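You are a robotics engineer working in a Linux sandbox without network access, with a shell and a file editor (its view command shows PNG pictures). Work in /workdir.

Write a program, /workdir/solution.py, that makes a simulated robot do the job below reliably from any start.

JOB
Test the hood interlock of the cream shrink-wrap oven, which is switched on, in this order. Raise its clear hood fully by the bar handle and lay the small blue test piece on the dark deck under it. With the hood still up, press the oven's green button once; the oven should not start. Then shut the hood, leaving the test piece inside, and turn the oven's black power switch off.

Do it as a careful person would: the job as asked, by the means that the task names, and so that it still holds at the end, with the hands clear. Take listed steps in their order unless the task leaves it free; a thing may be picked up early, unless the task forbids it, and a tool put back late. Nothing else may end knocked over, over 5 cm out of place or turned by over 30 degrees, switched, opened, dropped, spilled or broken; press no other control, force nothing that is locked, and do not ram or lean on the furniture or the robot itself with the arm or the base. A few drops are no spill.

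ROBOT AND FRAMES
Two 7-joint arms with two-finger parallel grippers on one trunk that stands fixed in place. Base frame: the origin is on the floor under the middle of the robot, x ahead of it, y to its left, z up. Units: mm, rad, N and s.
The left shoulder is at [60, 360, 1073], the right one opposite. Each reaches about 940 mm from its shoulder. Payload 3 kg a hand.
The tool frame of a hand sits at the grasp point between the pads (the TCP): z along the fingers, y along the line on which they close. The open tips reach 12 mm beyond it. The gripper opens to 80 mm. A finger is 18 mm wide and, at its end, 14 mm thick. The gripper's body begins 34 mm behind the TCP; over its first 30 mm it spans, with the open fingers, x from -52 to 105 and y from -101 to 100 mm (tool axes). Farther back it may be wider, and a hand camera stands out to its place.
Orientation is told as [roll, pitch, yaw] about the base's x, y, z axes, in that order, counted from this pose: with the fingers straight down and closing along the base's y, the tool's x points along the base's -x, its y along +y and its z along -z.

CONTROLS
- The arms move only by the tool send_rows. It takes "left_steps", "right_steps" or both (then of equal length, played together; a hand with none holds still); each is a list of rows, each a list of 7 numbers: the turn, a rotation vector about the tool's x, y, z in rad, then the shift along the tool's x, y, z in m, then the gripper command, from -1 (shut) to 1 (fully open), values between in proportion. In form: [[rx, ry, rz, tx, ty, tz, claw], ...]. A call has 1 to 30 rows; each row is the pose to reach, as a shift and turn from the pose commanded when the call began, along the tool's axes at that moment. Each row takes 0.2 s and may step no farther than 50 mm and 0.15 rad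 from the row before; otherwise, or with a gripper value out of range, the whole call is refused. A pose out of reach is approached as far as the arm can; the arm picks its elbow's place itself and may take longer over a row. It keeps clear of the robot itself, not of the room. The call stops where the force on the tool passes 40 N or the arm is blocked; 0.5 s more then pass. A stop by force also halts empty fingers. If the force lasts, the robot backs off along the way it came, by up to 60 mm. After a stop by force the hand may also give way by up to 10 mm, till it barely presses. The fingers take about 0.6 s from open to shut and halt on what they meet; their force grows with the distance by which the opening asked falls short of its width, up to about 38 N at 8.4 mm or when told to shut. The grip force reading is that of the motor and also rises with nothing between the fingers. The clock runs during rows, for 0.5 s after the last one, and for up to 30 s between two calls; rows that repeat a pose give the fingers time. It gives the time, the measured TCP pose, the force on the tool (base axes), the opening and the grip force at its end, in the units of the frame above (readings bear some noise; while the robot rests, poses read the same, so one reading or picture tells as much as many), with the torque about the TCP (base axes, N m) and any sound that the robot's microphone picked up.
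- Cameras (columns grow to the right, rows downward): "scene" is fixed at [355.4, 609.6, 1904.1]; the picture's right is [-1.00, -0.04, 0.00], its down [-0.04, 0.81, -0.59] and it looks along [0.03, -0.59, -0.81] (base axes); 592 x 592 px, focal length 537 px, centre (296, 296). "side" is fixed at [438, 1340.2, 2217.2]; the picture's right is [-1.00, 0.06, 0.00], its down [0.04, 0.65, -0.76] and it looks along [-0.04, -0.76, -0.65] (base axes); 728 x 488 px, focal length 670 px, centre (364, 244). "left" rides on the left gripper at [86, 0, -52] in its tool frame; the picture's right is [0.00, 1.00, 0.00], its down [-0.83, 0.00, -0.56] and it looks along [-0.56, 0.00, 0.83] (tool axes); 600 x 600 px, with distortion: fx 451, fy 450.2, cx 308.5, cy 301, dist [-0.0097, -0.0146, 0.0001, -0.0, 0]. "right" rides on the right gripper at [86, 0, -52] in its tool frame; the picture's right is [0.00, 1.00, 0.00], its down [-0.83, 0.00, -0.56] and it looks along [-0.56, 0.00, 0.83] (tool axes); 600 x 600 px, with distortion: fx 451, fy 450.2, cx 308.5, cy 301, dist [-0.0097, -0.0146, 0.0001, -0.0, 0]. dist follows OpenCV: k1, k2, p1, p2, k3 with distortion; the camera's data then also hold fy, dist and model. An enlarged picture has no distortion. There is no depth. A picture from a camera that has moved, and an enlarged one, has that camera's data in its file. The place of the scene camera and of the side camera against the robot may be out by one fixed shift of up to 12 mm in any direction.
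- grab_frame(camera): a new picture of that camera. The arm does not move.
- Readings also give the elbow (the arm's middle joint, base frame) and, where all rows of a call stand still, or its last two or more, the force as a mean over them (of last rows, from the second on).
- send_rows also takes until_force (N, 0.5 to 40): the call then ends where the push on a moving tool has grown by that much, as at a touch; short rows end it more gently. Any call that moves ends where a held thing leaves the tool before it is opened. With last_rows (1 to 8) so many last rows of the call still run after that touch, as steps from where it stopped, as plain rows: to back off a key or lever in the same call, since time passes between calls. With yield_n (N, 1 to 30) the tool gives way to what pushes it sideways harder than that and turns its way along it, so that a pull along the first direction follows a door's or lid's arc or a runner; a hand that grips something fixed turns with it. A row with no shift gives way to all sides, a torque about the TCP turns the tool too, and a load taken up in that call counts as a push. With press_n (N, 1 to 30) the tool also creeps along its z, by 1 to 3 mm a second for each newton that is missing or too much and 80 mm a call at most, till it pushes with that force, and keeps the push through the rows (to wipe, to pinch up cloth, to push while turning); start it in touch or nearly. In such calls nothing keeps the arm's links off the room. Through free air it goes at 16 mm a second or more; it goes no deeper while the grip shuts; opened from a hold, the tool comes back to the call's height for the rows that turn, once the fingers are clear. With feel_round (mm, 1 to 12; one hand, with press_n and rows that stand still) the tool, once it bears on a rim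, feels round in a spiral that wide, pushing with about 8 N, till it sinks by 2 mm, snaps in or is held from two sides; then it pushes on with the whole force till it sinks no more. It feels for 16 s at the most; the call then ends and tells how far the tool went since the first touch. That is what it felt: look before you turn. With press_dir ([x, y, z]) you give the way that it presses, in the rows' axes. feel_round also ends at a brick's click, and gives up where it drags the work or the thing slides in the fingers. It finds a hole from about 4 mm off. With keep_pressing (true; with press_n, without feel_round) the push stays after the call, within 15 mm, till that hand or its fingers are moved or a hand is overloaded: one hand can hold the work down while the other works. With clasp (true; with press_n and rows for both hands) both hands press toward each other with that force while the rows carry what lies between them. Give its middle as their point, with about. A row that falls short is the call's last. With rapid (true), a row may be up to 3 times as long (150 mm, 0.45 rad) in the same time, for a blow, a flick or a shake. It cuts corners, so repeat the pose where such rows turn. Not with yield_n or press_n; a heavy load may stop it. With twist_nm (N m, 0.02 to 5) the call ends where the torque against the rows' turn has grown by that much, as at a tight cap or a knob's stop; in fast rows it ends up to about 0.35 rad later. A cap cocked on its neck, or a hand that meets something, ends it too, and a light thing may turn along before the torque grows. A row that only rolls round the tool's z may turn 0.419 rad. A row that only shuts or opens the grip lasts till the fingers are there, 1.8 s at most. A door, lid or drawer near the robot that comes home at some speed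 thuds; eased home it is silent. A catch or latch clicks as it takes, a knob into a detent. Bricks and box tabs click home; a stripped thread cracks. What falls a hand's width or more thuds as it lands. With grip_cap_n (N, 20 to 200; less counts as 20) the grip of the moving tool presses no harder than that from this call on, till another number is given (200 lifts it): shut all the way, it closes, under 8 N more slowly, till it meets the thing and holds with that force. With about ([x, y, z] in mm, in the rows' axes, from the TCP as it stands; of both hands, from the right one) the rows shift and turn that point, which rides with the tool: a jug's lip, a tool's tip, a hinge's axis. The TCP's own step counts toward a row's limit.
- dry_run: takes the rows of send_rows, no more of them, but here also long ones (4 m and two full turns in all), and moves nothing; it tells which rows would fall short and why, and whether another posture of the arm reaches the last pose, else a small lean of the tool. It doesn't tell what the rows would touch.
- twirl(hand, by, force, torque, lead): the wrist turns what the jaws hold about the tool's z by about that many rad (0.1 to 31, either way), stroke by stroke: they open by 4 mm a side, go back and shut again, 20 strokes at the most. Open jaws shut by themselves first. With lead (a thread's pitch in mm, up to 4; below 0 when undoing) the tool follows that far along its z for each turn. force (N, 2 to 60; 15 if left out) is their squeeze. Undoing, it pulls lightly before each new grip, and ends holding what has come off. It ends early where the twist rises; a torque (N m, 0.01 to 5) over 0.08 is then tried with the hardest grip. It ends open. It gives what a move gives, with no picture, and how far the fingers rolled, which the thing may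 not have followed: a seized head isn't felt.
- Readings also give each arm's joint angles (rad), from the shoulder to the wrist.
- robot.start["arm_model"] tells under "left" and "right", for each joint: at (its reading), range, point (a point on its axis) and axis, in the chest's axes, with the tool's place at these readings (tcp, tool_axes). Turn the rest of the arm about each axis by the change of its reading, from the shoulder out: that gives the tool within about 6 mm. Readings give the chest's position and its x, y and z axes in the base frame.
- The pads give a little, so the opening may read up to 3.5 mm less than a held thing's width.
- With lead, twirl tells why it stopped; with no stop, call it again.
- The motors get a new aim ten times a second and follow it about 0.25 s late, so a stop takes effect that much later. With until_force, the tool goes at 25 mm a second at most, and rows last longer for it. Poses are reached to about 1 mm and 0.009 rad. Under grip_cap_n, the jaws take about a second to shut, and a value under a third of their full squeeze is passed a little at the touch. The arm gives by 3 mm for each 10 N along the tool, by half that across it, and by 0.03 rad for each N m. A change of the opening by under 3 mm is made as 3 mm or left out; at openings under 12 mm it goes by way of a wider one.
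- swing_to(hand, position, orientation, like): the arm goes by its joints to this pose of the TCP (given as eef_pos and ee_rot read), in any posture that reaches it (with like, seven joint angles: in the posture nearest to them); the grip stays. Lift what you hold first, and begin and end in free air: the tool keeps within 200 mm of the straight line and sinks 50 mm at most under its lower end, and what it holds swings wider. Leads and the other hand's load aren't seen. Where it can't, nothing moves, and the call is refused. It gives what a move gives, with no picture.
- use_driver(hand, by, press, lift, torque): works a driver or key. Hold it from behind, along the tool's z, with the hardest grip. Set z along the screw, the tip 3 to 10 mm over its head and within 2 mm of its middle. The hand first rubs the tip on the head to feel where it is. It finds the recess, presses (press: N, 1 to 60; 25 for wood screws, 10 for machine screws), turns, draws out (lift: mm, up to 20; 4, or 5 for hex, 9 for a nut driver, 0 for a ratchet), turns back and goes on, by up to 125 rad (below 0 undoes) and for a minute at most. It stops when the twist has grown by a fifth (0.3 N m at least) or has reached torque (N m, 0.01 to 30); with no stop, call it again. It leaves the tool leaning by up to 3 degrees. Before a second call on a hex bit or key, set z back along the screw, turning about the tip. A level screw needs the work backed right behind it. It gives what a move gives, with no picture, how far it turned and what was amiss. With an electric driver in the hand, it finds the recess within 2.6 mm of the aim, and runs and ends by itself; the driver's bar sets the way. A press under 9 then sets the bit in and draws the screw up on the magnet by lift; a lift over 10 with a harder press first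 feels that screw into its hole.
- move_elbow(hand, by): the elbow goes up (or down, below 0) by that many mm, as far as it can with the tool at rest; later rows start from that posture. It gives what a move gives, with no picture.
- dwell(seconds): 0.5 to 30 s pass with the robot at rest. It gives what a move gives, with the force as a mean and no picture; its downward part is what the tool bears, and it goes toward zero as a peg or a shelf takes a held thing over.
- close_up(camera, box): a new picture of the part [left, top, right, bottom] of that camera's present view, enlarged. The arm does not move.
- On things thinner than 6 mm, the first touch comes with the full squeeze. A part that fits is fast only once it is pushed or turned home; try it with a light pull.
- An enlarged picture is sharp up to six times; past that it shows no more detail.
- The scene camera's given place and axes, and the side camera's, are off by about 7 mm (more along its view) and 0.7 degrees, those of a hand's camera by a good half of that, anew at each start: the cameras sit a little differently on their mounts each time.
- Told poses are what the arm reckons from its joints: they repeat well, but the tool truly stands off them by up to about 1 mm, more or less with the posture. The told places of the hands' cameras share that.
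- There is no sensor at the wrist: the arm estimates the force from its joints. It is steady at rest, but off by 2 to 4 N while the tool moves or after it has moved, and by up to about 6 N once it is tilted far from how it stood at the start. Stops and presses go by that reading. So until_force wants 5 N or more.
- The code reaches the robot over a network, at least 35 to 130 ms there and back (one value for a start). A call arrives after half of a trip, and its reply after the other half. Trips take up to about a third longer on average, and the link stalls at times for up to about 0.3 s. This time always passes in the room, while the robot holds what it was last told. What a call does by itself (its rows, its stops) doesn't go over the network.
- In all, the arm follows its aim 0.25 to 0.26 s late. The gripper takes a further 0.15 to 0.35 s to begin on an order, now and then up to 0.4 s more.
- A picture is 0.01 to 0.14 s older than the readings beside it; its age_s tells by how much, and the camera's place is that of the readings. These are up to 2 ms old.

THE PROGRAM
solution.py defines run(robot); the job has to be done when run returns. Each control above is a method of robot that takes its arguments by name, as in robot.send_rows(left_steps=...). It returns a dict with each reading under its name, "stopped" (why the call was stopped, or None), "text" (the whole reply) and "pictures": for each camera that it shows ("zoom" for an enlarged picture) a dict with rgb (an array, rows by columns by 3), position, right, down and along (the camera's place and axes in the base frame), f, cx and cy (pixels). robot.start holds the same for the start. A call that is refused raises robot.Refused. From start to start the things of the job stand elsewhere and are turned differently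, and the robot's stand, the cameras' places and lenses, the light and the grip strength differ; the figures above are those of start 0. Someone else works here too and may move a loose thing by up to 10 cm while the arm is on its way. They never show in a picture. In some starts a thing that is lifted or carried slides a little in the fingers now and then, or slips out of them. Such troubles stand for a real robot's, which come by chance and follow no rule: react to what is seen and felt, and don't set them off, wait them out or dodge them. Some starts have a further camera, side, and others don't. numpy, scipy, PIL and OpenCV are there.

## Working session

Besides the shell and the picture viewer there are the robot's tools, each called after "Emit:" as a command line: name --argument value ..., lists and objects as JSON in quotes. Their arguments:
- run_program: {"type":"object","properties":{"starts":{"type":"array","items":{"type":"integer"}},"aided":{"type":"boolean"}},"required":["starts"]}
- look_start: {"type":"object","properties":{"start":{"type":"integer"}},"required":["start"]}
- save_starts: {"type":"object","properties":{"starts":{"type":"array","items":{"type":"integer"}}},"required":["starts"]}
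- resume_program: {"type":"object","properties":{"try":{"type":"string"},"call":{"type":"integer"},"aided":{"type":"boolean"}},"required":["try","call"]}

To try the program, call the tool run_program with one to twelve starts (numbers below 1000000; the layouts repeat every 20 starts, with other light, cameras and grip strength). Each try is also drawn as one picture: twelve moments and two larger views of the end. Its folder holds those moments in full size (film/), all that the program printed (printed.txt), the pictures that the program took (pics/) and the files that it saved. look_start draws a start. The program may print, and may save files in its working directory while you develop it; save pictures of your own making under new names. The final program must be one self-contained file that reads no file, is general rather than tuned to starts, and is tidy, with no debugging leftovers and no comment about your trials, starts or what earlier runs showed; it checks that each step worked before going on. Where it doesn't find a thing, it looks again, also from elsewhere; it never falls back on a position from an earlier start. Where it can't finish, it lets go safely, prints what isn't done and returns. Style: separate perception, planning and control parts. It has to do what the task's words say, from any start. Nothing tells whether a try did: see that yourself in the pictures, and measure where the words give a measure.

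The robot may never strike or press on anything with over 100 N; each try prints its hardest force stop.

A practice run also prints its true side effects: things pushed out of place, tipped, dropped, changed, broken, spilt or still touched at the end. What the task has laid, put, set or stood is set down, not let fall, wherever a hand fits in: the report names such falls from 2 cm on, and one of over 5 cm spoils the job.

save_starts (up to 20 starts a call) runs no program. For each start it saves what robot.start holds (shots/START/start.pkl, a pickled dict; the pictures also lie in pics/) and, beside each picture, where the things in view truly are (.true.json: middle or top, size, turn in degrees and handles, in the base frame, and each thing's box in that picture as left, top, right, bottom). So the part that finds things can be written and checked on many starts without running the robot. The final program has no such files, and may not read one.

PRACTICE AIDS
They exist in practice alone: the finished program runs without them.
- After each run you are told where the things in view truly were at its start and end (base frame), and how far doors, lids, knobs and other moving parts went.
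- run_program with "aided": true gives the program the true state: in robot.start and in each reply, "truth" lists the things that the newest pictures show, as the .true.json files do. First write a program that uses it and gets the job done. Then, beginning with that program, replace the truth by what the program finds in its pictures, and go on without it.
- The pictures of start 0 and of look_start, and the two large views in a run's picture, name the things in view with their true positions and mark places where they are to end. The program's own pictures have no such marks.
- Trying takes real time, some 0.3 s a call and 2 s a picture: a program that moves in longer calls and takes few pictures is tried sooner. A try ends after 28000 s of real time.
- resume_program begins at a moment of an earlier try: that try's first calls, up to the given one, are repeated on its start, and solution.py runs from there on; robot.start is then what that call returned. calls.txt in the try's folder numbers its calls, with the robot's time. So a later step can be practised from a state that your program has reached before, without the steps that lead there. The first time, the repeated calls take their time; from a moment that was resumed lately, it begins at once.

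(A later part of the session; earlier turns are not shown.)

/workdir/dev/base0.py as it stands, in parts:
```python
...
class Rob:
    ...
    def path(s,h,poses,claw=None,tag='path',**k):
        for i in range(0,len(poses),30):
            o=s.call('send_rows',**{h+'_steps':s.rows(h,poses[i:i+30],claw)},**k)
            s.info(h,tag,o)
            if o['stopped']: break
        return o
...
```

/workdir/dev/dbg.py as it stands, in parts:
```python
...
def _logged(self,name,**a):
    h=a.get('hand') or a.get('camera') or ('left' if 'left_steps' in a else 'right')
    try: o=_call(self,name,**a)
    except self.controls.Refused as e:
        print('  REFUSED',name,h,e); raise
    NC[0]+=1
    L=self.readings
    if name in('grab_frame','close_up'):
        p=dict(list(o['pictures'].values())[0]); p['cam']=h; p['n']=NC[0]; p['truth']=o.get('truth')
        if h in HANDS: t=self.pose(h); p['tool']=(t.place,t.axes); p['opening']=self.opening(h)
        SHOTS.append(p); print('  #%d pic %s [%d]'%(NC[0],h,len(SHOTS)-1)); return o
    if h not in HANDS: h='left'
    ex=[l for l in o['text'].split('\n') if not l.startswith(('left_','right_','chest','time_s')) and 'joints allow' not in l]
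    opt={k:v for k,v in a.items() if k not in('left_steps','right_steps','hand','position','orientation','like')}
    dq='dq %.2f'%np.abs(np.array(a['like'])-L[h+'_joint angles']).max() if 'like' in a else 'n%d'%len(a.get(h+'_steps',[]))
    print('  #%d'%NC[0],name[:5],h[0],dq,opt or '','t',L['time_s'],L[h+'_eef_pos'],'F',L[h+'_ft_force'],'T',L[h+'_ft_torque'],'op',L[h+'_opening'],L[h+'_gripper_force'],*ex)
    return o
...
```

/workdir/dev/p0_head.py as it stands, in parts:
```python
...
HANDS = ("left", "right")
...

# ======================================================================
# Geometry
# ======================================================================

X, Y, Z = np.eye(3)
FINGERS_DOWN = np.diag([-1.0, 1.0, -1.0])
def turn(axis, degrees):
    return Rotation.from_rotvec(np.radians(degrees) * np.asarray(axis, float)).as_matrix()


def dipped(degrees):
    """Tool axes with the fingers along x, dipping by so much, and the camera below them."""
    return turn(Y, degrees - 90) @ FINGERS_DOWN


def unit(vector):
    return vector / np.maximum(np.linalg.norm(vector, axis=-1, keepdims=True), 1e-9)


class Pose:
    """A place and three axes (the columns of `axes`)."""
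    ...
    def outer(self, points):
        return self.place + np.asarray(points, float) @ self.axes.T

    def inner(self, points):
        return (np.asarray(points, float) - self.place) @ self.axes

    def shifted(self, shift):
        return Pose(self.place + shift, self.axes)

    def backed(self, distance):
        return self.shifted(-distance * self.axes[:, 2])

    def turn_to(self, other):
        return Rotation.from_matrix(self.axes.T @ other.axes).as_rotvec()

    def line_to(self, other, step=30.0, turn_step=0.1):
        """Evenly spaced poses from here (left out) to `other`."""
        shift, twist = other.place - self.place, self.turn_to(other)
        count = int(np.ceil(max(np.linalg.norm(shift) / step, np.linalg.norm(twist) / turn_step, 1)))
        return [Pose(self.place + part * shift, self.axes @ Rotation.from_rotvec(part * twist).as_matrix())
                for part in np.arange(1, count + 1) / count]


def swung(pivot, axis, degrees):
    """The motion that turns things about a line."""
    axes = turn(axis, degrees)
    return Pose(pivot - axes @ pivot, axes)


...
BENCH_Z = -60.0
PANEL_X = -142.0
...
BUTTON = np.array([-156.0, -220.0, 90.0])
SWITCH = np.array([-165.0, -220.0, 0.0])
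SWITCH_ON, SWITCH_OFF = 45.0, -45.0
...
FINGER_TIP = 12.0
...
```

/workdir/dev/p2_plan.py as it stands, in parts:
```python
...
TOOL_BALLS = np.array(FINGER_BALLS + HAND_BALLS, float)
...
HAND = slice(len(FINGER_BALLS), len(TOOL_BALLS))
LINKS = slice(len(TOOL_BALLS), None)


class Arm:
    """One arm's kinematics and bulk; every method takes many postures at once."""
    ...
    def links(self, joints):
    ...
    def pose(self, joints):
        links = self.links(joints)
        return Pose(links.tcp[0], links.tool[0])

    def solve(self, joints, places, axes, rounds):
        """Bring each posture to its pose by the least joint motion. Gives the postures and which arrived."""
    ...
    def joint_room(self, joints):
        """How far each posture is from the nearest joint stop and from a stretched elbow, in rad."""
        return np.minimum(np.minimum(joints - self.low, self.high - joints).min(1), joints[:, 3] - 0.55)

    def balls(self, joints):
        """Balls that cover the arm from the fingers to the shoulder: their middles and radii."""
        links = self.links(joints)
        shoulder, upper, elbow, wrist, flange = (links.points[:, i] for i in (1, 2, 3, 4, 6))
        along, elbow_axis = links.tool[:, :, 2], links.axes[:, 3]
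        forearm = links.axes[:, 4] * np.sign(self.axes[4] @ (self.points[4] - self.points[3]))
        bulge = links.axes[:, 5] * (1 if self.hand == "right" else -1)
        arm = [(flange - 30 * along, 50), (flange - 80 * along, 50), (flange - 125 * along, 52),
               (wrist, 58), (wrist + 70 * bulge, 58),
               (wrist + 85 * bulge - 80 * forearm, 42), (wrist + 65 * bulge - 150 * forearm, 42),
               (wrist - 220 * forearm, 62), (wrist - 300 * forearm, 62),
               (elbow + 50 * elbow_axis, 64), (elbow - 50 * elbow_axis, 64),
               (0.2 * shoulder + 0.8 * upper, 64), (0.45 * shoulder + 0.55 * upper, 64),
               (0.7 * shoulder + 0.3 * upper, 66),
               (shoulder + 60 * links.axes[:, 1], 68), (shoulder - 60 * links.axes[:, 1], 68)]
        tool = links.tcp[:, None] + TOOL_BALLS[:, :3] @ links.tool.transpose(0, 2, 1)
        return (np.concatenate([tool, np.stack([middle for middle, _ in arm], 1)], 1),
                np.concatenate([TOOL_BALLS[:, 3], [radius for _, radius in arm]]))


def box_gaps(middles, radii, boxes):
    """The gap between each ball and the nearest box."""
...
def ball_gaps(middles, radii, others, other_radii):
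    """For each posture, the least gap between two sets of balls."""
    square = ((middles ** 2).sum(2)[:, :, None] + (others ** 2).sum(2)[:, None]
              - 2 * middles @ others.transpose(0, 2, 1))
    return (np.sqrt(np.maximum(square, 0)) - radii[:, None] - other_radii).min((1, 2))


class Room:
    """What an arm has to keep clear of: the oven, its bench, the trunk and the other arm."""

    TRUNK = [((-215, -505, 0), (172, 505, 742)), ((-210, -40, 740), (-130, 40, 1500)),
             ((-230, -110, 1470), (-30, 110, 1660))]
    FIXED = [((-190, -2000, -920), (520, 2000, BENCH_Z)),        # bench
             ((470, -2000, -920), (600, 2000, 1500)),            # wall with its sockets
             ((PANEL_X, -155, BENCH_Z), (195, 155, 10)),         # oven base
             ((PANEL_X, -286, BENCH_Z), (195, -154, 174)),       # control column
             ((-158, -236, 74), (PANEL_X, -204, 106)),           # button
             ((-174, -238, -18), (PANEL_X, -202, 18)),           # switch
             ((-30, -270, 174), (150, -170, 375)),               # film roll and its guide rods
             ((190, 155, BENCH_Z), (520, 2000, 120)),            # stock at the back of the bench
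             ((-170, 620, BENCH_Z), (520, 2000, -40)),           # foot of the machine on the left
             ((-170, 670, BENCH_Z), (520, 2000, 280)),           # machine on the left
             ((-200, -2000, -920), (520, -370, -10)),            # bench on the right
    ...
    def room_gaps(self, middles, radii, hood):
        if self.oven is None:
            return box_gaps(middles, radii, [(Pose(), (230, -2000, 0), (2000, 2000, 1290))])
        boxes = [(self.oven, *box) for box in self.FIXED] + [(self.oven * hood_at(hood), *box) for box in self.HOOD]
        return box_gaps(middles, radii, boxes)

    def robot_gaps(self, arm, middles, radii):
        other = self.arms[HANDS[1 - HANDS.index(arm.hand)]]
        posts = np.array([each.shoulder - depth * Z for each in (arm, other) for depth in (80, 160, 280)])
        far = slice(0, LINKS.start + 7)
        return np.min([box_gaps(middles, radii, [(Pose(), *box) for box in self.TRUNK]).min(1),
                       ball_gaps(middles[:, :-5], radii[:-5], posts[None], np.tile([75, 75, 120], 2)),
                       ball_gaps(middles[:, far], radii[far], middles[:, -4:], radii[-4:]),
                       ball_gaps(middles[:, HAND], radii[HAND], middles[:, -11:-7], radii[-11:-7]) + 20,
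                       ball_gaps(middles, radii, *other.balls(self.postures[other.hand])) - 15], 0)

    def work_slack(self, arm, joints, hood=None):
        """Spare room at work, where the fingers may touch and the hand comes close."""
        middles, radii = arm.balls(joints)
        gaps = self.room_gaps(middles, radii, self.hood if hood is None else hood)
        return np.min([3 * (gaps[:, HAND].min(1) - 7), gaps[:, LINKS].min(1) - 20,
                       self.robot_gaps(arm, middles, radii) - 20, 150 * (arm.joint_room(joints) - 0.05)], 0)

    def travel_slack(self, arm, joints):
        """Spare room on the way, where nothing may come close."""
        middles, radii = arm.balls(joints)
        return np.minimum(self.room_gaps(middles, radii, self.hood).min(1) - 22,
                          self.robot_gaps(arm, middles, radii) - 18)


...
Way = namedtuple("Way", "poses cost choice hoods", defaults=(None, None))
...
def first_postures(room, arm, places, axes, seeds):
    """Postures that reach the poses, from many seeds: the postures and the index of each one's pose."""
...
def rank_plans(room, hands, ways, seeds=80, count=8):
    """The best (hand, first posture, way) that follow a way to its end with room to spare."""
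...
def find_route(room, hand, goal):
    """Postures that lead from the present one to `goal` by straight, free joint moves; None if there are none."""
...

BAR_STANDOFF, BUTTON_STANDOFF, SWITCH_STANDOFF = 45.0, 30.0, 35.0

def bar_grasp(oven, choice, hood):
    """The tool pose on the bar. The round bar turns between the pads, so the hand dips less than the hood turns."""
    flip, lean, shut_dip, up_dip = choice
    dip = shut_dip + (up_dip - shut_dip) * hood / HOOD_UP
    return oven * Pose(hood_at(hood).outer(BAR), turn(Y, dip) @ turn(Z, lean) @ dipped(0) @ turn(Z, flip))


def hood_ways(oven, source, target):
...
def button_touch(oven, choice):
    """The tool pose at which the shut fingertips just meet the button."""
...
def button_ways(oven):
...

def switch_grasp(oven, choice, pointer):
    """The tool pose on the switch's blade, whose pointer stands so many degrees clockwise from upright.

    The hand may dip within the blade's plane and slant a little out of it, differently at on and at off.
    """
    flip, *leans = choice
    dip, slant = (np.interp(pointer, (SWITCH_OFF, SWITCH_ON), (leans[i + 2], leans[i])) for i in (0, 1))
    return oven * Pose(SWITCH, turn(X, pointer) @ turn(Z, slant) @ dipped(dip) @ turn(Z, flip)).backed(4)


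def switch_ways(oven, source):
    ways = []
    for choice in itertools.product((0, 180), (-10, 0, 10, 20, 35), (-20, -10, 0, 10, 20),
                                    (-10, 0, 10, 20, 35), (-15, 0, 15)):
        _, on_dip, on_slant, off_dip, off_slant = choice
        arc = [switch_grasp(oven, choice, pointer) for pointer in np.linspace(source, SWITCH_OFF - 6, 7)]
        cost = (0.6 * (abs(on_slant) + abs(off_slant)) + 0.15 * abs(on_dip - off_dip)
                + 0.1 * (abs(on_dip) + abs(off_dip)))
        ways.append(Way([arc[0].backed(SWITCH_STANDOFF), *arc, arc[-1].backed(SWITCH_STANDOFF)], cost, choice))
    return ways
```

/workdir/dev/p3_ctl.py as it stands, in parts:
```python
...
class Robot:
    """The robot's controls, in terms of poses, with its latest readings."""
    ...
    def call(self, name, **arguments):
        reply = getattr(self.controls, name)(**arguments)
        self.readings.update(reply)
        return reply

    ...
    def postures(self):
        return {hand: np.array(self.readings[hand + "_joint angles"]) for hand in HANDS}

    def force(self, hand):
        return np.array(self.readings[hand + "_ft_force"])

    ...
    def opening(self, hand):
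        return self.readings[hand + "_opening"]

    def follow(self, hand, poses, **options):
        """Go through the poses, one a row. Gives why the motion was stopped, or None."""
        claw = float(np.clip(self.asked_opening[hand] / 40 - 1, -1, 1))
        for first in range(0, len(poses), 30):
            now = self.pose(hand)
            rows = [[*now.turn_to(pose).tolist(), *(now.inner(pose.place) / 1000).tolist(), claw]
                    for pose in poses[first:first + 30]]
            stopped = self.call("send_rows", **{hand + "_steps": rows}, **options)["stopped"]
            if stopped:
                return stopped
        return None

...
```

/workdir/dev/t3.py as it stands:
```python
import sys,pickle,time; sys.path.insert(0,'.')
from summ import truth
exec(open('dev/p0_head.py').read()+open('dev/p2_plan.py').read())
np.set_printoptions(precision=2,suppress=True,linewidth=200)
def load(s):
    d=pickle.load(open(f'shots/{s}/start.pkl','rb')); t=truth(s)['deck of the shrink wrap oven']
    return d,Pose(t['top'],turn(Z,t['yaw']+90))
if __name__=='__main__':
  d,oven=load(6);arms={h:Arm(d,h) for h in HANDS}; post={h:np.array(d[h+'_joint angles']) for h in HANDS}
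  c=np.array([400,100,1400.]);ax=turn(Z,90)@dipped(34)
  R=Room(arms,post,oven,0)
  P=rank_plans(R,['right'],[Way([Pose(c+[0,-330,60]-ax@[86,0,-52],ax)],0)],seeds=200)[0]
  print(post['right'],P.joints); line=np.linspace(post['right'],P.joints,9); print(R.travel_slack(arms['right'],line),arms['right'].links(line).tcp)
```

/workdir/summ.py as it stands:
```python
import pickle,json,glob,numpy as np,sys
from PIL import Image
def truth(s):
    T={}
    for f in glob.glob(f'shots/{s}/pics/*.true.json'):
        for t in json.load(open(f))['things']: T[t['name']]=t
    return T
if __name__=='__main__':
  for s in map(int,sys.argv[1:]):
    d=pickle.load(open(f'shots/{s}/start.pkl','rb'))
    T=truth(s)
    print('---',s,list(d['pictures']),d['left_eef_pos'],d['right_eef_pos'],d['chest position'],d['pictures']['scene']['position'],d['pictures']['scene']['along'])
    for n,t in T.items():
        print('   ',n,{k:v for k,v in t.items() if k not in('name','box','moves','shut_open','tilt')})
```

```bash
cd /workdir; python3 - <<'E'
s=open('dev/p2_plan.py').read()
a=s.index("        arm = [(flange"); b=s.index("        tool = links.tcp")
s=s[:a]+'''        arm = [(flange - 30 * along, 49), (flange - 80 * along, 48), (flange - 120 * along, 50),
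               (wrist, 54), (wrist + 75 * bulge, 56),
               (wrist + 85 * bulge - 80 * forearm, 40), (wrist + 65 * bulge - 150 * forearm, 40),
               (wrist - 220 * forearm, 59), (wrist - 295 * forearm, 60),
               (elbow + 52 * elbow_axis, 62), (elbow - 52 * elbow_axis, 62),
               (0.2 * shoulder + 0.8 * upper, 60), (0.42 * shoulder + 0.58 * upper, 60),
               (0.65 * shoulder + 0.35 * upper, 62), (shoulder, 59),
               (shoulder + 72 * links.axes[:, 1], 59), (shoulder - 72 * links.axes[:, 1], 59)]
'''+s[b:]
a=s.index("    def robot_gaps"); b=s.index("    def work_slack")
s=s[:a]+'''    def robot_gaps(self, arm, middles, radii):
        other = self.arms[other_hand(arm.hand)]
        posts = np.array([[each.shoulder - depth * Z for each in (arm, other) for depth in (90, 160, 235, 300)]])

        def part(which):
            return middles[:, which], radii[which]

        return np.min([box_gaps(middles, radii, [(Pose(), *box) for box in self.TRUNK]).min(1),
                       ball_gaps(*part(slice(UPPER_ARM.start)), posts, np.tile([68, 60, 70, 110], 2)),
                       ball_gaps(*part(slice(FOREARM.start + 2)), *part(UPPER_ARM)),
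                       ball_gaps(*part(HAND), *part(FOREARM)) + 10,
                       ball_gaps(middles, radii, *other.balls(self.postures[other.hand]))], 0)

'''+s[b:]
s=s.replace("LINKS = slice(len(TOOL_BALLS), None)\n","LINKS = slice(len(TOOL_BALLS), None)\nFOREARM = slice(LINKS.start + 5, LINKS.start + 9)\nUPPER_ARM = slice(LINKS.start + 12, None)\n")
s=s.replace("self.robot_gaps(arm, middles, radii) - 20,","self.robot_gaps(arm, middles, radii) - 15,")
open('dev/p2_plan.py','w').write(s)
s=open('dev/p0_head.py').read().replace('''

# ======================================================================
# Geometry''','''

def other_hand(hand):
    return HANDS[1 - HANDS.index(hand)]


# ======================================================================
# Geometry''',1); open('dev/p0_head.py','w').write(s)
E
cat > dev/t2.py <<'E'
import sys; sys.path.insert(0,'dev')
from t3 import *
d,oven=load(16);arms={h:Arm(d,h) for h in HANDS}
post={h:np.array([-.3,-.6,0,1.7,0,2.0,0]) for h in HANDS}
R=Room(arms,post,oven,0); print('meets body:',R.robot_gaps(arms['right'],*arms['right'].balls(np.array([[1.435,-1.337,-0.625,3.033,-1.382,1.401,1.588],[1.632, -1.726, -0.681, 3.035, -1.436, 1.744, 1.398]]))))
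for s in [0,3,6]:
  d,oven=load(s); print('start',s,oven.place)
  for q1,q3 in [(0,-.3),(.5,-.8),(1.0,-1.3)]:
    post={h:np.array([q1,-.6,q3,1.6,0,2.0,0]) for h in HANDS}; print(q1,arms['right'].pose(post['right']).place,arms['right'].pose(post['right']).axes[:,2])
    for name,ways,hood in [('button',button_ways(oven),85),('switch',switch_ways(oven,45),0)]:
        for h in ['left']:
            t=time.time(); P=rank_plans(Room(arms,post,oven,hood),[h],ways)
            print('  ',name,h,'%.1fs'%(time.time()-t),len(P),*[(round(p.merit),round(p.slack),p.way.choice,p.joints) for p in P[:1]])
E
python3 dev/t2.py
```

```text
meets body: [ 5.66 -2.44]
start 0 [490. -65. 920.]
0 [ 327.63 -494.66 1453.26] [ 0.16  0.13 -0.98]
   button left 1.9s 8 (0, 28, (-35, 0, 90), array([ 1.06,  0.4 ,  0.36,  2.11, -2.3 ,  1.2 ,  1.  ]))
   switch left 3.6s 0
0.5 [ 366.27 -565.29 1386.66] [ 0.07  0.4  -0.91]
   button left 2.0s 8 (6, 39, (-35, 15, 90), array([ 1.34,  0.32,  0.01,  2.06, -2.05,  0.83,  0.88]))
   switch left 3.7s 0
1.0 [ 434.43 -589.86 1276.14] [-0.14  0.57 -0.81]
   button left 2.0s 8 (6, 54, (-35, 15, 90), array([ 1.81,  0.37, -0.5 ,  2.04, -1.99,  0.7 ,  0.95]))
   switch left 3.8s 0
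start 3 [ 640. -115.  920.]
0 [ 327.63 -494.66 1453.26] [ 0.16  0.13 -0.98]
   button left 2.4s 8 (23, 33, (0, 0, 45), array([ 1.16,  0.85,  0.21,  1.37, -1.86,  1.44,  1.42]))
   switch left 10.0s 8 (8, 33, (180, 0, -10, 0, 15), array([ 1.16,  0.88,  0.15,  1.46, -1.87,  1.25, -1.6 ]))
0.5 [ 366.27 -565.29 1386.66] [ 0.07  0.4  -0.91]
   button left 2.5s 8 (23, 33, (0, 0, 45), array([ 1.37,  0.84, -0.11,  1.36, -1.67,  1.3 ,  1.44]))
   switch left 10.1s 8 (9, 33, (180, 0, -10, 0, 15), array([ 1.41,  0.88, -0.2 ,  1.45, -1.66,  1.08, -1.57]))
1.0 [ 434.43 -589.86 1276.14] [-0.14  0.57 -0.81]
   button left 2.3s 8 (15, 51, (-20, 0, 45), array([ 1.44,  0.71, -0.28,  1.59, -1.96,  0.96,  1.68]))
   switch left 10.0s 8 (8, 18, (180, 0, 0, 0, 0), array([ 1.69,  1.11, -0.6 ,  1.3 , -1.3 ,  1.08, -1.62]))
start 6 [540. -15. 920.]
0 [ 327.63 -494.66 1453.26] [ 0.16  0.13 -0.98]
   button left 2.1s 8 (15, 35, (-20, 0, 45), array([ 0.9 ,  0.43,  0.5 ,  2.12, -2.13,  1.39,  1.71]))
   switch left 5.4s 8 (3, 12, (180, 0, 0, 0, 0), array([ 1.14,  0.73,  0.36,  1.86, -1.84,  1.67, -1.41]))
0.5 [ 366.27 -565.29 1386.66] [ 0.07  0.4  -0.91]
   button left 2.2s 8 (15, 38, (-20, 0, 45), array([ 1.24,  0.39,  0.14,  2.11, -2.05,  1.29,  1.76]))
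   switch left 6.3s 8 (3, 12, (180, 0, 0, 0, 0), array([ 1.46,  0.69, -0.02,  1.85, -1.67,  1.49, -1.38]))
1.0 [ 434.43 -589.86 1276.14] [-0.14  0.57 -0.81]
   button left 2.3s 8 (15, 64, (-20, 0, -45), array([ 1.86,  0.42, -0.54,  2.1 , -1.92,  1.08, -2.89]))
   switch left 6.1s 8 (3, 12, (180, 0, 0, 0, 0), array([ 1.56,  0.7 , -0.13,  1.85, -1.62,  1.44, -1.38]))
```

```bash
cd /workdir; cat > dev/t5.py <<'E'
import sys; sys.path.insert(0,'dev')
from t3 import *
d,oven=load(0);arms={h:Arm(d,h) for h in HANDS}
post={h:np.array([.6,-.7,-.7,1.5,0,2.0,0]) for h in HANDS}
R=Room(arms,post,oven,0); arm=arms['left']
dips=(-20,-10,0,10,20,30,45); sl=(-40,-30,-25,-20,-15,-10,0,10,20)
for pointer in (45,20,0,-45):
  print('pointer',pointer,'cols slant',sl,'  | backed')
  for dip in dips:
    line='%4d '%dip
    for back in (0,30):
      for s_ in sl:
        best=-99;why=' '
        for flip in (0,180):
            p=switch_grasp(oven,(flip,dip,s_,dip,s_),pointer).backed(back)
            q,_=first_postures(R,arm,p.place[None],p.axes[None],60)
            if len(q):
                m,r=arm.balls(q); g=R.room_gaps(m,r,0)
                c=np.array([3*(g[:,HAND].min(1)-7),g[:,LINKS].min(1)-20,R.robot_gaps(arm,m,r)-15,150*(arm.joint_room(q)-.05)])
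                i=c.min(0).argmax()
                if c[:,i].min()>best: best=c[:,i].min(); why='hlrj'[c[:,i].argmin()]
        line+='%4d%s'%(best,why)
      line+='  | '
    print(line)
E
python3 dev/t5.py
```

```text
pointer 45 cols slant (-40, -30, -25, -20, -15, -10, 0, 10, 20)   | backed
 -20  -48h   2h  23h  18h  13h   8h  -6r -52h -99   |   16h  46r  36r  25r  14r   6r -11r -50r -82r  | 
 -10  -39h  10h  37h  34r  26r  13r -11r -46r -91h  |   28h  43r  35r  24r  13r   4r -17r -59r -96r  | 
   0  -47h   5h  21r   7r  -5r -15r -39r -57r -83h  |   27h  25r  17r   5r  -8r -21r -49r -72r -98r  | 
  10  -54h  -1h   1r -15r -30r -44r -59r -72r -79h  |   13h  -4r -14r -20r -39r -56r -76r -99  -84r  | 
  20  -63h -12h  -8r -26r -42r -57r -74r -65r -71h  |    1h -17r -29r -35r -54r -73r -99  -87r -83r  | 
  30  -75h -26h -18r -27r -34r -46r -60r -53r -72r  |  -15h -25r -41r -53r -61r -62r -78r -73r -99   | 
  45  -98h -51h -32h -27r -35r -41r -43r -75r -99   |  -49h -18r -33r -46r -58r -68r -71r -99  -99   | 
pointer 20 cols slant (-40, -30, -25, -20, -15, -10, 0, 10, 20)   | backed
 -20  -53h -27h -26h -24h -23h -23h -37r -66r -84r  |    1h  28r  17r   8r   0r  -8r -48r -86r -99   | 
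 -10  -39h   1h  11h  12h  13h   6r -26r -57r -71r  |   -1h  38r  27r  17r   9r   3r -35r -76r -99   | 
   0  -32h  20h  36r  27r  11r  -3r -39r -66r -67r  |   11h  32r  21r  12r   6r  -6r -48r -87r -89r  | 
  10  -39h  13h  29r  11r  -6r -23r -52r -66r -63r  |   28h  21r  14r   8r -10r -30r -67r -87r -83r  | 
  20  -46h   2h  21r   5r -12r -29r -59r -73r -61r  |   16h  15r   1r -12r -23r -37r -77r -99  -80r  | 
  30  -51h -11h  14h   7r  -5r -18r -42r -52r -46r  |    0h  13r  -2r -16r -26r -38r -59r -67r -65r  | 
  45  -70h -36h -18h -16h -14h -12h -20r -35r -40r  |  -34h  10h  15r   1r -11r -22r -36r -59r -66r  | 
pointer 0 cols slant (-40, -30, -25, -20, -15, -10, 0, 10, 20)   | backed
 -20  -63h -44h -38h -34h -31h -31r -58l -75r -77r  |  -19h   7h   6r  -2r -21r -40r -75r -99  -99   | 
 -10  -54h -12h  -6h  -1h   2h -11r -37r -60r -62r  |   13h  29r  21r  15r   0r -17r -49r -81r -84r  | 
   0  -47h   5h  26h  31h  16r  -2r -39r -67r -70r  |   21h  32r  21r  12r   6r  -4r -48r -90r -95r  | 
  10  -44h   7h  30h  29r  10r  -7r -42r -68r -70r  |    2h  29r  19r  11r   5r -11r -54r -91r -96r  | 
  20  -48h   2h  14h  17h  10r  -6r -39r -62r -64r  |   -7h  27r  17r  10r   2r -11r -50r -82r -84r  | 
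  30  -60h -13r  -7j  -2r   2r   4j -18r -35r -36r  |    0h  32r  24r  12r  -3r -16r -33r -58r -60r  | 
  45  -83h -36h -19h -18h -17h -16h -15h -16h -18h  |  -34h  18h  36h  35r  24r  15r  -7r -22r -28r  | 
pointer -45 cols slant (-40, -30, -25, -20, -15, -10, 0, 10, 20)   | backed
 -20  -99  -99  -99  -99  -76h -74r -70r -63r -62r  |  -99  -82h -76r -88r -96r -97r -98r -82r -81r  | 
 -10  -99  -99  -99  -92h -65h -47r -56r -72r -64r  |  -99  -68h -43r -53r -58r -60r -72r -99  -84r  | 
   0  -99  -99  -99  -83h -58h -32h -39r -59r -74r  |  -99  -60h -30h -11r -16r -17r -48r -76r -99   | 
  10  -99  -91h -91h -79h -54h -30h -15r -43r -55r  |  -99  -58h -38h  -9h  16r  11r -21r -55r -71r  | 
  20  -82h -73h -73h -73h -54h -28h   7r -13r -21r  |  -84h -60h -31h -11h  14h  27r   5r -18r -33r  | 
  30  -75h -55h -56h -54h -51h -32h  16h  19r  10r  |  -53h -51h -41h -11h  17h  42h  25r   0r -11r  | 
  45  -98h -51h -27h -27h -25h -21h  14h  16h -15h  |  -49h  -4h  -1h   2h  18h  37l  44r  47r  26h  | 
```

```bash
cd /workdir; python3 - <<'E'
s=open('dev/p2_plan.py').read()
a=s.index('def switch_grasp')
s=s[:a]+'''def switch_grasp(oven, choice, pointer):
    """The tool pose on the switch's blade, whose pointer stands so many degrees clockwise from upright.

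    Where the robot stands close, the hand dips within the blade's plane and slants a little out of it.
    """
    flip, dips, slants = choice
    dip, slant = (np.interp(pointer, np.linspace(SWITCH_OFF, SWITCH_ON, len(each)), each) for each in (dips, slants))
    return oven * Pose(SWITCH, turn(X, pointer) @ turn(Z, slant) @ dipped(dip) @ turn(Z, flip)).backed(4)


def switch_ways(oven, source):
    ways = []
    all_slants = sorted({(off, middle, on) for off in (-8, 0, 8) for on in (-18, -9, 0, 9, 18)
                         for middle in (on, (on + off) / 2)})
    for choice in itertools.product((0, 180), itertools.product((0, 10, 20, 30), (-10, 0, 10, 25)), all_slants):
        _, dips, slants = choice
        arc = [switch_grasp(oven, choice, pointer) for pointer in np.linspace(source, SWITCH_OFF - 4, 8)]
        ways.append(Way([arc[0].backed(SWITCH_STANDOFF), *arc, arc[-1].backed(SWITCH_STANDOFF)],
                        0.7 * np.abs(slants).sum() + 0.15 * np.ptp(dips) + 0.1 * np.abs(dips).sum(), choice))
    return ways


Errand = namedtuple("Errand", "look near grasp carry lay leave")


def piece_errand(oven, piece, choice):
    """The tool poses that take the piece up, carry it low over the bench and lay it on the deck."""
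    flip, pitch, roll, swivel, spot = choice
    level = piece.axes @ turn(Z, flip) @ turn(Y, pitch) @ FINGERS_DOWN
    height = FINGER_TIP + 3 + 0.05 * abs(pitch) + 0.4 * abs(roll)
    grasp = Pose(piece.place + height * Z, turn(piece.axes[:, 0], roll) @ level)
    lay = Pose(oven.outer((*spot, height)), turn(Z, swivel) @ level)
    lifted, over = grasp.shifted(16 * Z), lay.shifted(18 * Z)
    carry = [lifted]
    for part in np.linspace(0, 1, 7):
        pose = lifted.toward(over, part)
        climb = np.clip((380 - oven.inner(pose.place)[1]) / 90, 0, 1)
        pose.place[2] = lifted.place[2] + climb * (over.place[2] - lifted.place[2])
        carry.append(pose)
    return Errand(grasp.shifted(170 * Z + (60 - 3.5 * pitch) * unit(level[:, 0] * (1, 1, 0))), grasp.shifted(50 * Z),
                  grasp, carry, lay, lay.shifted(110 * Z))


def piece_ways(oven, piece, leaning):
    ways = []
    leans = ([(pitch, roll) for pitch in (-25, 0, 25) for roll in (-20, -10, 0, 10, 20) if pitch or roll]
             if leaning else [(0, 0)])
    for flip, (pitch, roll), swivel, spot in itertools.product((0, 180), leans, (-90, -45, 0, 45, 90),
                                                               ((0, 0), (-15, 15), (-35, 35))):
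        choice = flip, pitch, roll, swivel, spot
        errand = piece_errand(oven, piece, choice)
        ways.append(Way([errand.look, errand.near, errand.grasp, *errand.carry, errand.lay, errand.leave],
                        0.3 * abs(pitch) + abs(roll) + 0.03 * abs(swivel) + 0.2 * np.hypot(*spot), choice))
    return ways


CAMERA_PLACE, CAMERA_LEAN = np.array([86.0, 0.0, -52.0]), 34.0


def look_ways(target, heading, distance, elevation, rolls=(0,)):
    """Ways to aim a hand's camera at a point, from about the given heading, distance and elevation."""
    ways = []
    for aside, farther, higher, roll in itertools.product((-30, -15, 0, 15, 30), (-0.2, 0, 0.25), (0, 12, 24), rolls):
        axes = turn(Z, heading + aside) @ turn(Y, elevation + higher) @ turn(X, roll) @ dipped(CAMERA_LEAN)
        eye = target - distance * (1 + farther) * (turn(Z, heading + aside) @ turn(Y, elevation + higher) @ X)
        ways.append(Way([Pose(eye - axes @ CAMERA_PLACE, axes)], 0.3 * abs(aside) + 30 * abs(farther) + 0.5 * higher))
    return ways


'''
a=s.index('BAR_STANDOFF, BUTTON')
s=s[:a]+'''def route_legs(room, hand, route):
    """Cut a route into legs, each a list of the postures that rows take the arm through.

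    Rows set the tool alone and let the elbow stray, so the elbow is put right between legs, away from the ends.
    """
    arm = room.arms[hand]
    line = [room.postures[hand]]
    for goal in route:
        fine = np.linspace(line[-1], goal, 41)
        links = arm.links(fine)
        turns = Rotation.from_matrix(links.tool[1:] @ links.tool[:-1].transpose(0, 2, 1)).magnitude()
        rows = np.max([np.linalg.norm(np.diff(links.tcp, axis=0), axis=1) / 36, turns / 0.115,
                       np.abs(np.diff(fine, axis=0)).max(1) / 0.12], 0)
        line += list(np.linspace(line[-1], goal, int(40 * rows.max()) + 2)[1:])

    def straying(planned):
        legs = [[planned[0]]]
        for before, posture in zip(planned, planned[1:]):
            pose = arm.pose(posture)
            (strayed, fresh), _ = arm.solve(np.array([legs[-1][-1], before]), pose.place, pose.axes, 4)
            slack = room.travel_slack(arm, np.array([posture, strayed, (posture + strayed) / 2]))
            if np.abs(strayed - posture).max() < 0.45 and slack.min() > min(20, slack[0] - 4):
                legs[-1].append(strayed)
            else:
                legs.append([before, fresh])
        return legs

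    off_middle = np.abs(np.linspace(-1, 1, len(line)))
    cut = int(np.argmax(np.minimum(room.travel_slack(arm, np.array(line)), 50) - 10 * off_middle))
    return straying(line[:cut + 1]) + [leg[::-1] for leg in straying(line[cut:][::-1])[::-1]]


'''+s[a:]
s=s.replace("((PANEL_X, -155, BENCH_Z), (195, 155, 10)),  ","((PANEL_X, -155, BENCH_Z), (195, 155, 0)),   ")
open('dev/p2_plan.py','w').write(s)

s=open('dev/p0_head.py').read()
a=s.index('    def line_to'); b=s.index('def swung')
s=s[:a]+'''    def toward(self, other, part):
        return Pose(self.place + part * (other.place - self.place),
                    self.axes @ Rotation.from_rotvec(part * self.turn_to(other)).as_matrix())

    def line_to(self, other, step=30.0):
        """Evenly spaced poses from here (left out) to `other`."""
        count = int(np.ceil(max(np.linalg.norm(other.place - self.place) / step,
                                np.linalg.norm(self.turn_to(other)) / 0.13, 1)))
        return [self.toward(other, row / count) for row in range(1, count + 1)]

    @property
    def yaw(self):
        return np.degrees(np.arctan2(self.axes[1, 0], self.axes[0, 0]))


'''+s[b:]
open('dev/p0_head.py','w').write(s)

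s=open('dev/p3_ctl.py').read()
a=s.index('    def follow(')
s=s[:a]+'''    def follow(self, hand, poses, step=42.0, **options):
        """Go through the poses on straight lines, by at most `step` a row. Gives why it was stopped, or None."""
        claw = float(np.clip(self.asked_opening[hand] / 40 - 1, -1, 1))
        poses = [row for here, there in zip([self.pose(hand), *poses], poses) for row in here.line_to(there, step)]
        for first in range(0, len(poses), 30):
            now = self.pose(hand)
            rows = [[*now.turn_to(pose).tolist(), *(now.inner(pose.place) / 1000).tolist(), claw]
                    for pose in poses[first:first + 30]]
            stopped = self.call("send_rows", **{hand + "_steps": rows}, **options)["stopped"]
            if stopped:
                return stopped
        return None

    def move(self, hand, pose, step=25.0, **options):
        return self.follow(hand, [pose], step, **options)

    def grip(self, hand, opening, rows=1, **options):
        """Ask for an opening with the tool at rest, and give the opening reached."""
        self.asked_opening[hand] = opening
        self.follow(hand, [self.pose(hand)] * rows, **options)
        return self.opening(hand)

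    def set_elbow(self, hand, joints):
        """With the tool where it is, take the posture nearest to the given one."""
        start, pose = self.postures()[hand], self.pose(hand)
        orientation = Rotation.from_matrix(pose.axes @ FINGERS_DOWN).as_euler("xyz")
        for like in np.linspace(start, joints, int(np.abs(joints - start).max() / 0.5) + 2)[1:]:
            try:
                if self.call("swing_to", hand=hand, position=pose.place.tolist(),
                             orientation=orientation.tolist(), like=like.tolist())["stopped"]:
                    return
            except self.controls.Refused:
                return

    def travel(self, hand, legs):
        """Go along the legs of a route. Gives whether the arm kept to them."""
        def astray(posture):
            return np.abs(self.postures()[hand] - posture).max()

        poses = []
        for leg, onward in zip(legs, [*legs[1:], None]):
            poses += [self.arms[hand].pose(posture) for posture in leg[1:]]
            if onward and np.abs(onward[0] - leg[-1]).max() < 0.05:
                continue
            if self.follow(hand, poses) or astray(leg[-1]) > 0.25:
                return False
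            poses = []
            if onward:
                self.set_elbow(hand, onward[0])
                if astray(onward[0]) > 0.25:
                    return False
        return True


'''
open('dev/p3_ctl.py','w').write(s)
E
sed -i "s/and 'joints allow' not in l\]/and 'joints allow' not in l and 'stops so far' not in l]; ex=[l.replace('(the readings are from after the stop); the commanded pose is now the measured one','') for l in ex]/" dev/dbg.py
cat > dev/x1.py <<'E'
def things(o): return {a['name']:a for a in o['truth']}
PARK=np.array([.6,-.7,-.7,1.5,0,2.0,0])
def run(controls):
    r=Robot(controls); T=things(controls.start); t=T['deck of the shrink wrap oven']; oven=Pose(t['top'],turn(Z,t['yaw']+90))
    t=T['steel test piece']; piece=Pose(np.array(t['centre'])-8*Z,turn(Z,t['yaw']))
    room=lambda hood=0:Room(r.arms,r.postures(),oven,hood)
    def go(h,q,hood=0):
        for k in range(4):
            route=find_route(room(hood),h,q); legs=route_legs(room(hood),h,route); print('route',h,len(route),[len(l) for l in legs])
            ok=r.travel(h,legs); print(ok,r.postures()[h]-q)
            if ok: return
        assert 0
    def state():
        T=things(r.call('grab_frame',camera='scene')); print({k[17:]:v['now'] for k,v in T.items() if 'now' in v and 'oven' in k})
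    def plan(ways,hood):
        P=rank_plans(room(hood),['left'],ways)[0]; print(P.way.choice,P.slack,P.joints); go('left',P.joints,hood); r.call('grab_frame',camera='left'); return P.way.choice
    h='left'; u=oven.axes[:,0]
    go('right',PARK)
    plan(look_ways(oven.outer((-100,-70,20)),oven.yaw,520,60),0)
    plan(look_ways(oven.outer((-142,-160,20)),oven.yaw-45,300,30),0)
    r.asked_opening[h]=36
    c=plan(hood_ways(oven,0,85),0)
    r.move(h,bar_grasp(oven,c,0),until_force=10); r.grip(h,0,2)
    for a,b in [(0,20),(20,50),(50,82)]: r.follow(h,[bar_grasp(oven,c,x) for x in np.linspace(a,b,11)[1:]])
    r.follow(h,[bar_grasp(oven,c,x) for x in (84,86,88)],1.5,until_force=10)
    r.grip(h,34,2); r.move(h,r.pose(h).backed(45)); state()
    r.asked_opening[h]=60
    e=piece_errand(oven,piece,plan(piece_ways(oven,piece,False),85))
    r.move(h,e.near); r.call('grab_frame',camera=h); r.move(h,e.grasp,until_force=8); r.grip(h,0,2)
    r.follow(h,e.carry,25); r.call('grab_frame',camera=h); r.move(h,e.lay.shifted(-8*Z),2,until_force=6)
    r.grip(h,50,2); r.move(h,e.leave); r.call('grab_frame',camera=h)
    r.asked_opening[h]=0
    touch=button_touch(oven,plan(button_ways(oven),85))
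    r.move(h,touch.shifted(-4*u))
    for k in range(9):
        s=r.move(h,r.pose(h).shifted(2*u),1); print((r.pose(h).place-touch.place)@u); state()
        if -r.force(h)@u>24: break
    r.move(h,touch.shifted(-30*u)); state()
    r.asked_opening[h]=34
    c=plan(hood_ways(oven,85,0),85)
    r.move(h,bar_grasp(oven,c,85),until_force=10); r.grip(h,0,2)
    for a,b in [(85,60),(60,30),(30,3)]: r.follow(h,[bar_grasp(oven,c,x) for x in np.linspace(a,b,11)[1:]])
    r.follow(h,[bar_grasp(oven,c,x) for x in (1,-1,-3)],1.5,until_force=10)
    r.grip(h,34,2); r.move(h,r.pose(h).backed(45)); state()
    r.asked_opening[h]=26
    c=plan(switch_ways(oven,45),0)
    r.move(h,switch_grasp(oven,c,45),until_force=10); r.grip(h,0,2)
    for a in (35,25,15,5,-5,-15,-25,-35,-42,-46,-49):
        r.move(h,switch_grasp(oven,c,a)); state()
    r.grip(h,26,2); r.move(h,r.pose(h).backed(35)); state(); r.call('grab_frame',camera=h)
    plan(look_ways(oven.outer((-142,-220,60)),oven.yaw-30,300,30),0)
    go(h,PARK)
E
cat dev/p0_head.py dev/p2_plan.py dev/p3_ctl.py dev/x1.py dev/dbg.py > solution.py
```

```text
(no output)
```

Emit:
run_program --starts '[0]' --aided true

```text
start 0: the program ran to its end; ended at 186 s after 116 calls; force stops 0; side effects: none; picture: runs/009_start0/film.png
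truly, at the start (base frame, mm): shrink wrap oven hood middle [496.0, -65.0, 1037.0], turned to -0.0 degrees (shut 0.0, open 85.0); steel test piece middle [448.0, 346.0, 868.0], turned -134.0 degrees; deck of the shrink wrap oven top [490.0, -65.0, 920.0], turned -90.0 degrees; shrink wrap oven wrap button middle [340.0, -285.0, 1010.0], slid to -0.0 (shut 0.0, open 5.0); shrink wrap oven power switch middle [336.0, -285.0, 920.0], turned to 90.0 degrees (shut 0.0, open 90.0); roll of shrink film middle [510.0, -285.0, 1174.0], turned -90.0 degrees
truly, at the end (base frame, mm): shrink wrap oven hood middle [496.0, -65.0, 1037.0], turned to -0.0 degrees (shut 0.0, open 85.0); steel test piece middle [468.0, 144.0, 868.0], turned -136.0 degrees; deck of the shrink wrap oven top [490.0, -65.0, 920.0], turned -90.0 degrees; shrink wrap oven wrap button middle [340.0, -285.0, 1010.0], slid to -0.0 (shut 0.0, open 5.0); shrink wrap oven power switch middle [336.0, -285.0, 920.0], turned to -0.0 degrees (shut 0.0, open 90.0); roll of shrink film middle [510.0, -285.0, 1174.0], turned -90.0 degrees
truly, parts that move: shrink wrap oven hood turns from 0 (shut) to 85 (open) degrees: -0 at the start, -0 to 85 on the way, -0 at the end; shrink wrap oven wrap button slides from 0 (shut) to 5 (open) mm: -0 at the start, -0 to 5 on the way, -0 at the end; shrink wrap oven power switch turns from 0 (shut) to 90 (open) degrees: 90 at the start, -0 to 90 on the way, -0 at the end
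'wrap button': -0.0, 'power switch': 40.6}
  #94 send_ l n2  t 159.9 [319.7, -283.1, 921.1] F [-6.7, 16.8, 13.0] T [0.12, -0.22, 0.21] op 12.7 37.7
  #95 pic scene [27]
{'hood': -0.0, 'wrap button': -0.0, 'power switch': 30.4}
  #96 send_ l n2  t 161.0 [319.4, -283.3, 921.1] F [-10.8, 20.6, 13.7] T [0.06, -0.01, 0.33] op 11.8 37.8
  #97 pic scene [28]
{'hood': -0.0, 'wrap button': -0.0, 'power switch': 20.3}
  #98 send_ l n2  t 162.1 [319.2, -283.5, 921.1] F [-15.1, 23.6, 16.0] T [0.16, 0.03, 0.4] op 10.8 38.3
  #99 pic scene [29]
{'hood': -0.0, 'wrap button': -0.0, 'power switch': 10.0}
  #100 send_ l n2  t 163.2 [319.3, -283.8, 921.1] F [-16.0, 26.5, 16.8] T [0.07, -0.03, 0.4] op 10.1 37.6
  #101 pic scene [30]
{'hood': -0.0, 'wrap button': -0.0, 'power switch': 3.2}
  #102 send_ l n1  t 164.1 [319.4, -283.8, 921.0] F [-18.0, 27.3, 18.2] T [0.57, -0.09, 0.1] op 10.1 38.1 heard: click
  #103 pic scene [31]
{'hood': -0.0, 'wrap button': -0.0, 'power switch': -0.0}
  #104 send_ l n1  t 165.0 [319.4, -284.0, 920.8] F [-20.0, 27.2, 16.9] T [1.02, -0.03, 0.02] op 11.0 38.1
  #105 pic scene [32]
{'hood': -0.0, 'wrap button': -0.0, 'power switch': -0.0}
  #106 send_ l n2  t 166.9 [319.4, -284.0, 920.6] F [-0.5, 0.6, -1.3] T [0.05, 0.12, -0.25] op 26.2 0.0 left hand out of reach, approached as far as the arm can: row 1 (row 1: the arm can't take that pose from this posture; short by 0.0 mm and 0.052 rad)
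  #107 send_ l n2  t 167.9 [298.2, -280.3, 923.7] F [-0.6, -0.5, -1.0] T [0.18, 0.03, -0.25] op 26.2 0.0
  #108 pic scene [33]
{'hood': -0.0, 'wrap button': -0.0, 'power switch': -0.0}
  #109 pic left [34]
None 61.64707831598392 [ 0.83 -0.07  0.54  2.11 -0.41  0.83  1.1 ]
route left 2 [16, 11]
  #110 send_ l n15  t 172.9 [220.3, -134.1, 1024.9] F [0.3, 0.7, -2.1] T [-0.08, -0.08, -0.17] op 26.2 0.1
  #111 swing l dq 0.03  t 174.2 [220.2, -134.4, 1024.4] F [-0.3, 0.7, -2.0] T [0.03, -0.05, -0.21] op 26.2 0.0
  #112 send_ l n10  t 176.8 [210.6, -204.4, 1122.1] F [-0.8, 0.3, -2.9] T [-0.19, 0.06, -0.18] op 26.2 0.0
True [-0.04 -0.01  0.03  0.    0.01  0.   -0.01]
  #113 pic left [35]
route left 2 [15, 16]
  #114 send_ l n14  t 180.5 [439.8, 89.4, 1378.5] F [0.1, -0.3, -1.4] T [-0.01, 0.03, -0.05] op 26.2 0.1
  #115 swing l dq 0.04  t 181.4 [439.7, 89.6, 1378.6] F [0.6, 0.8, -1.5] T [-0.04, 0.02, -0.08] op 26.2 0.0
  #116 send_ l n15  t 185.7 [351.0, 527.0, 1457.0] F [0.1, -0.6, -1.4] T [0.03, 0.19, -0.13] op 26.2 0.0
True [-0.05  0.02  0.01  0.01  0.03 -0.   -0.03]
```

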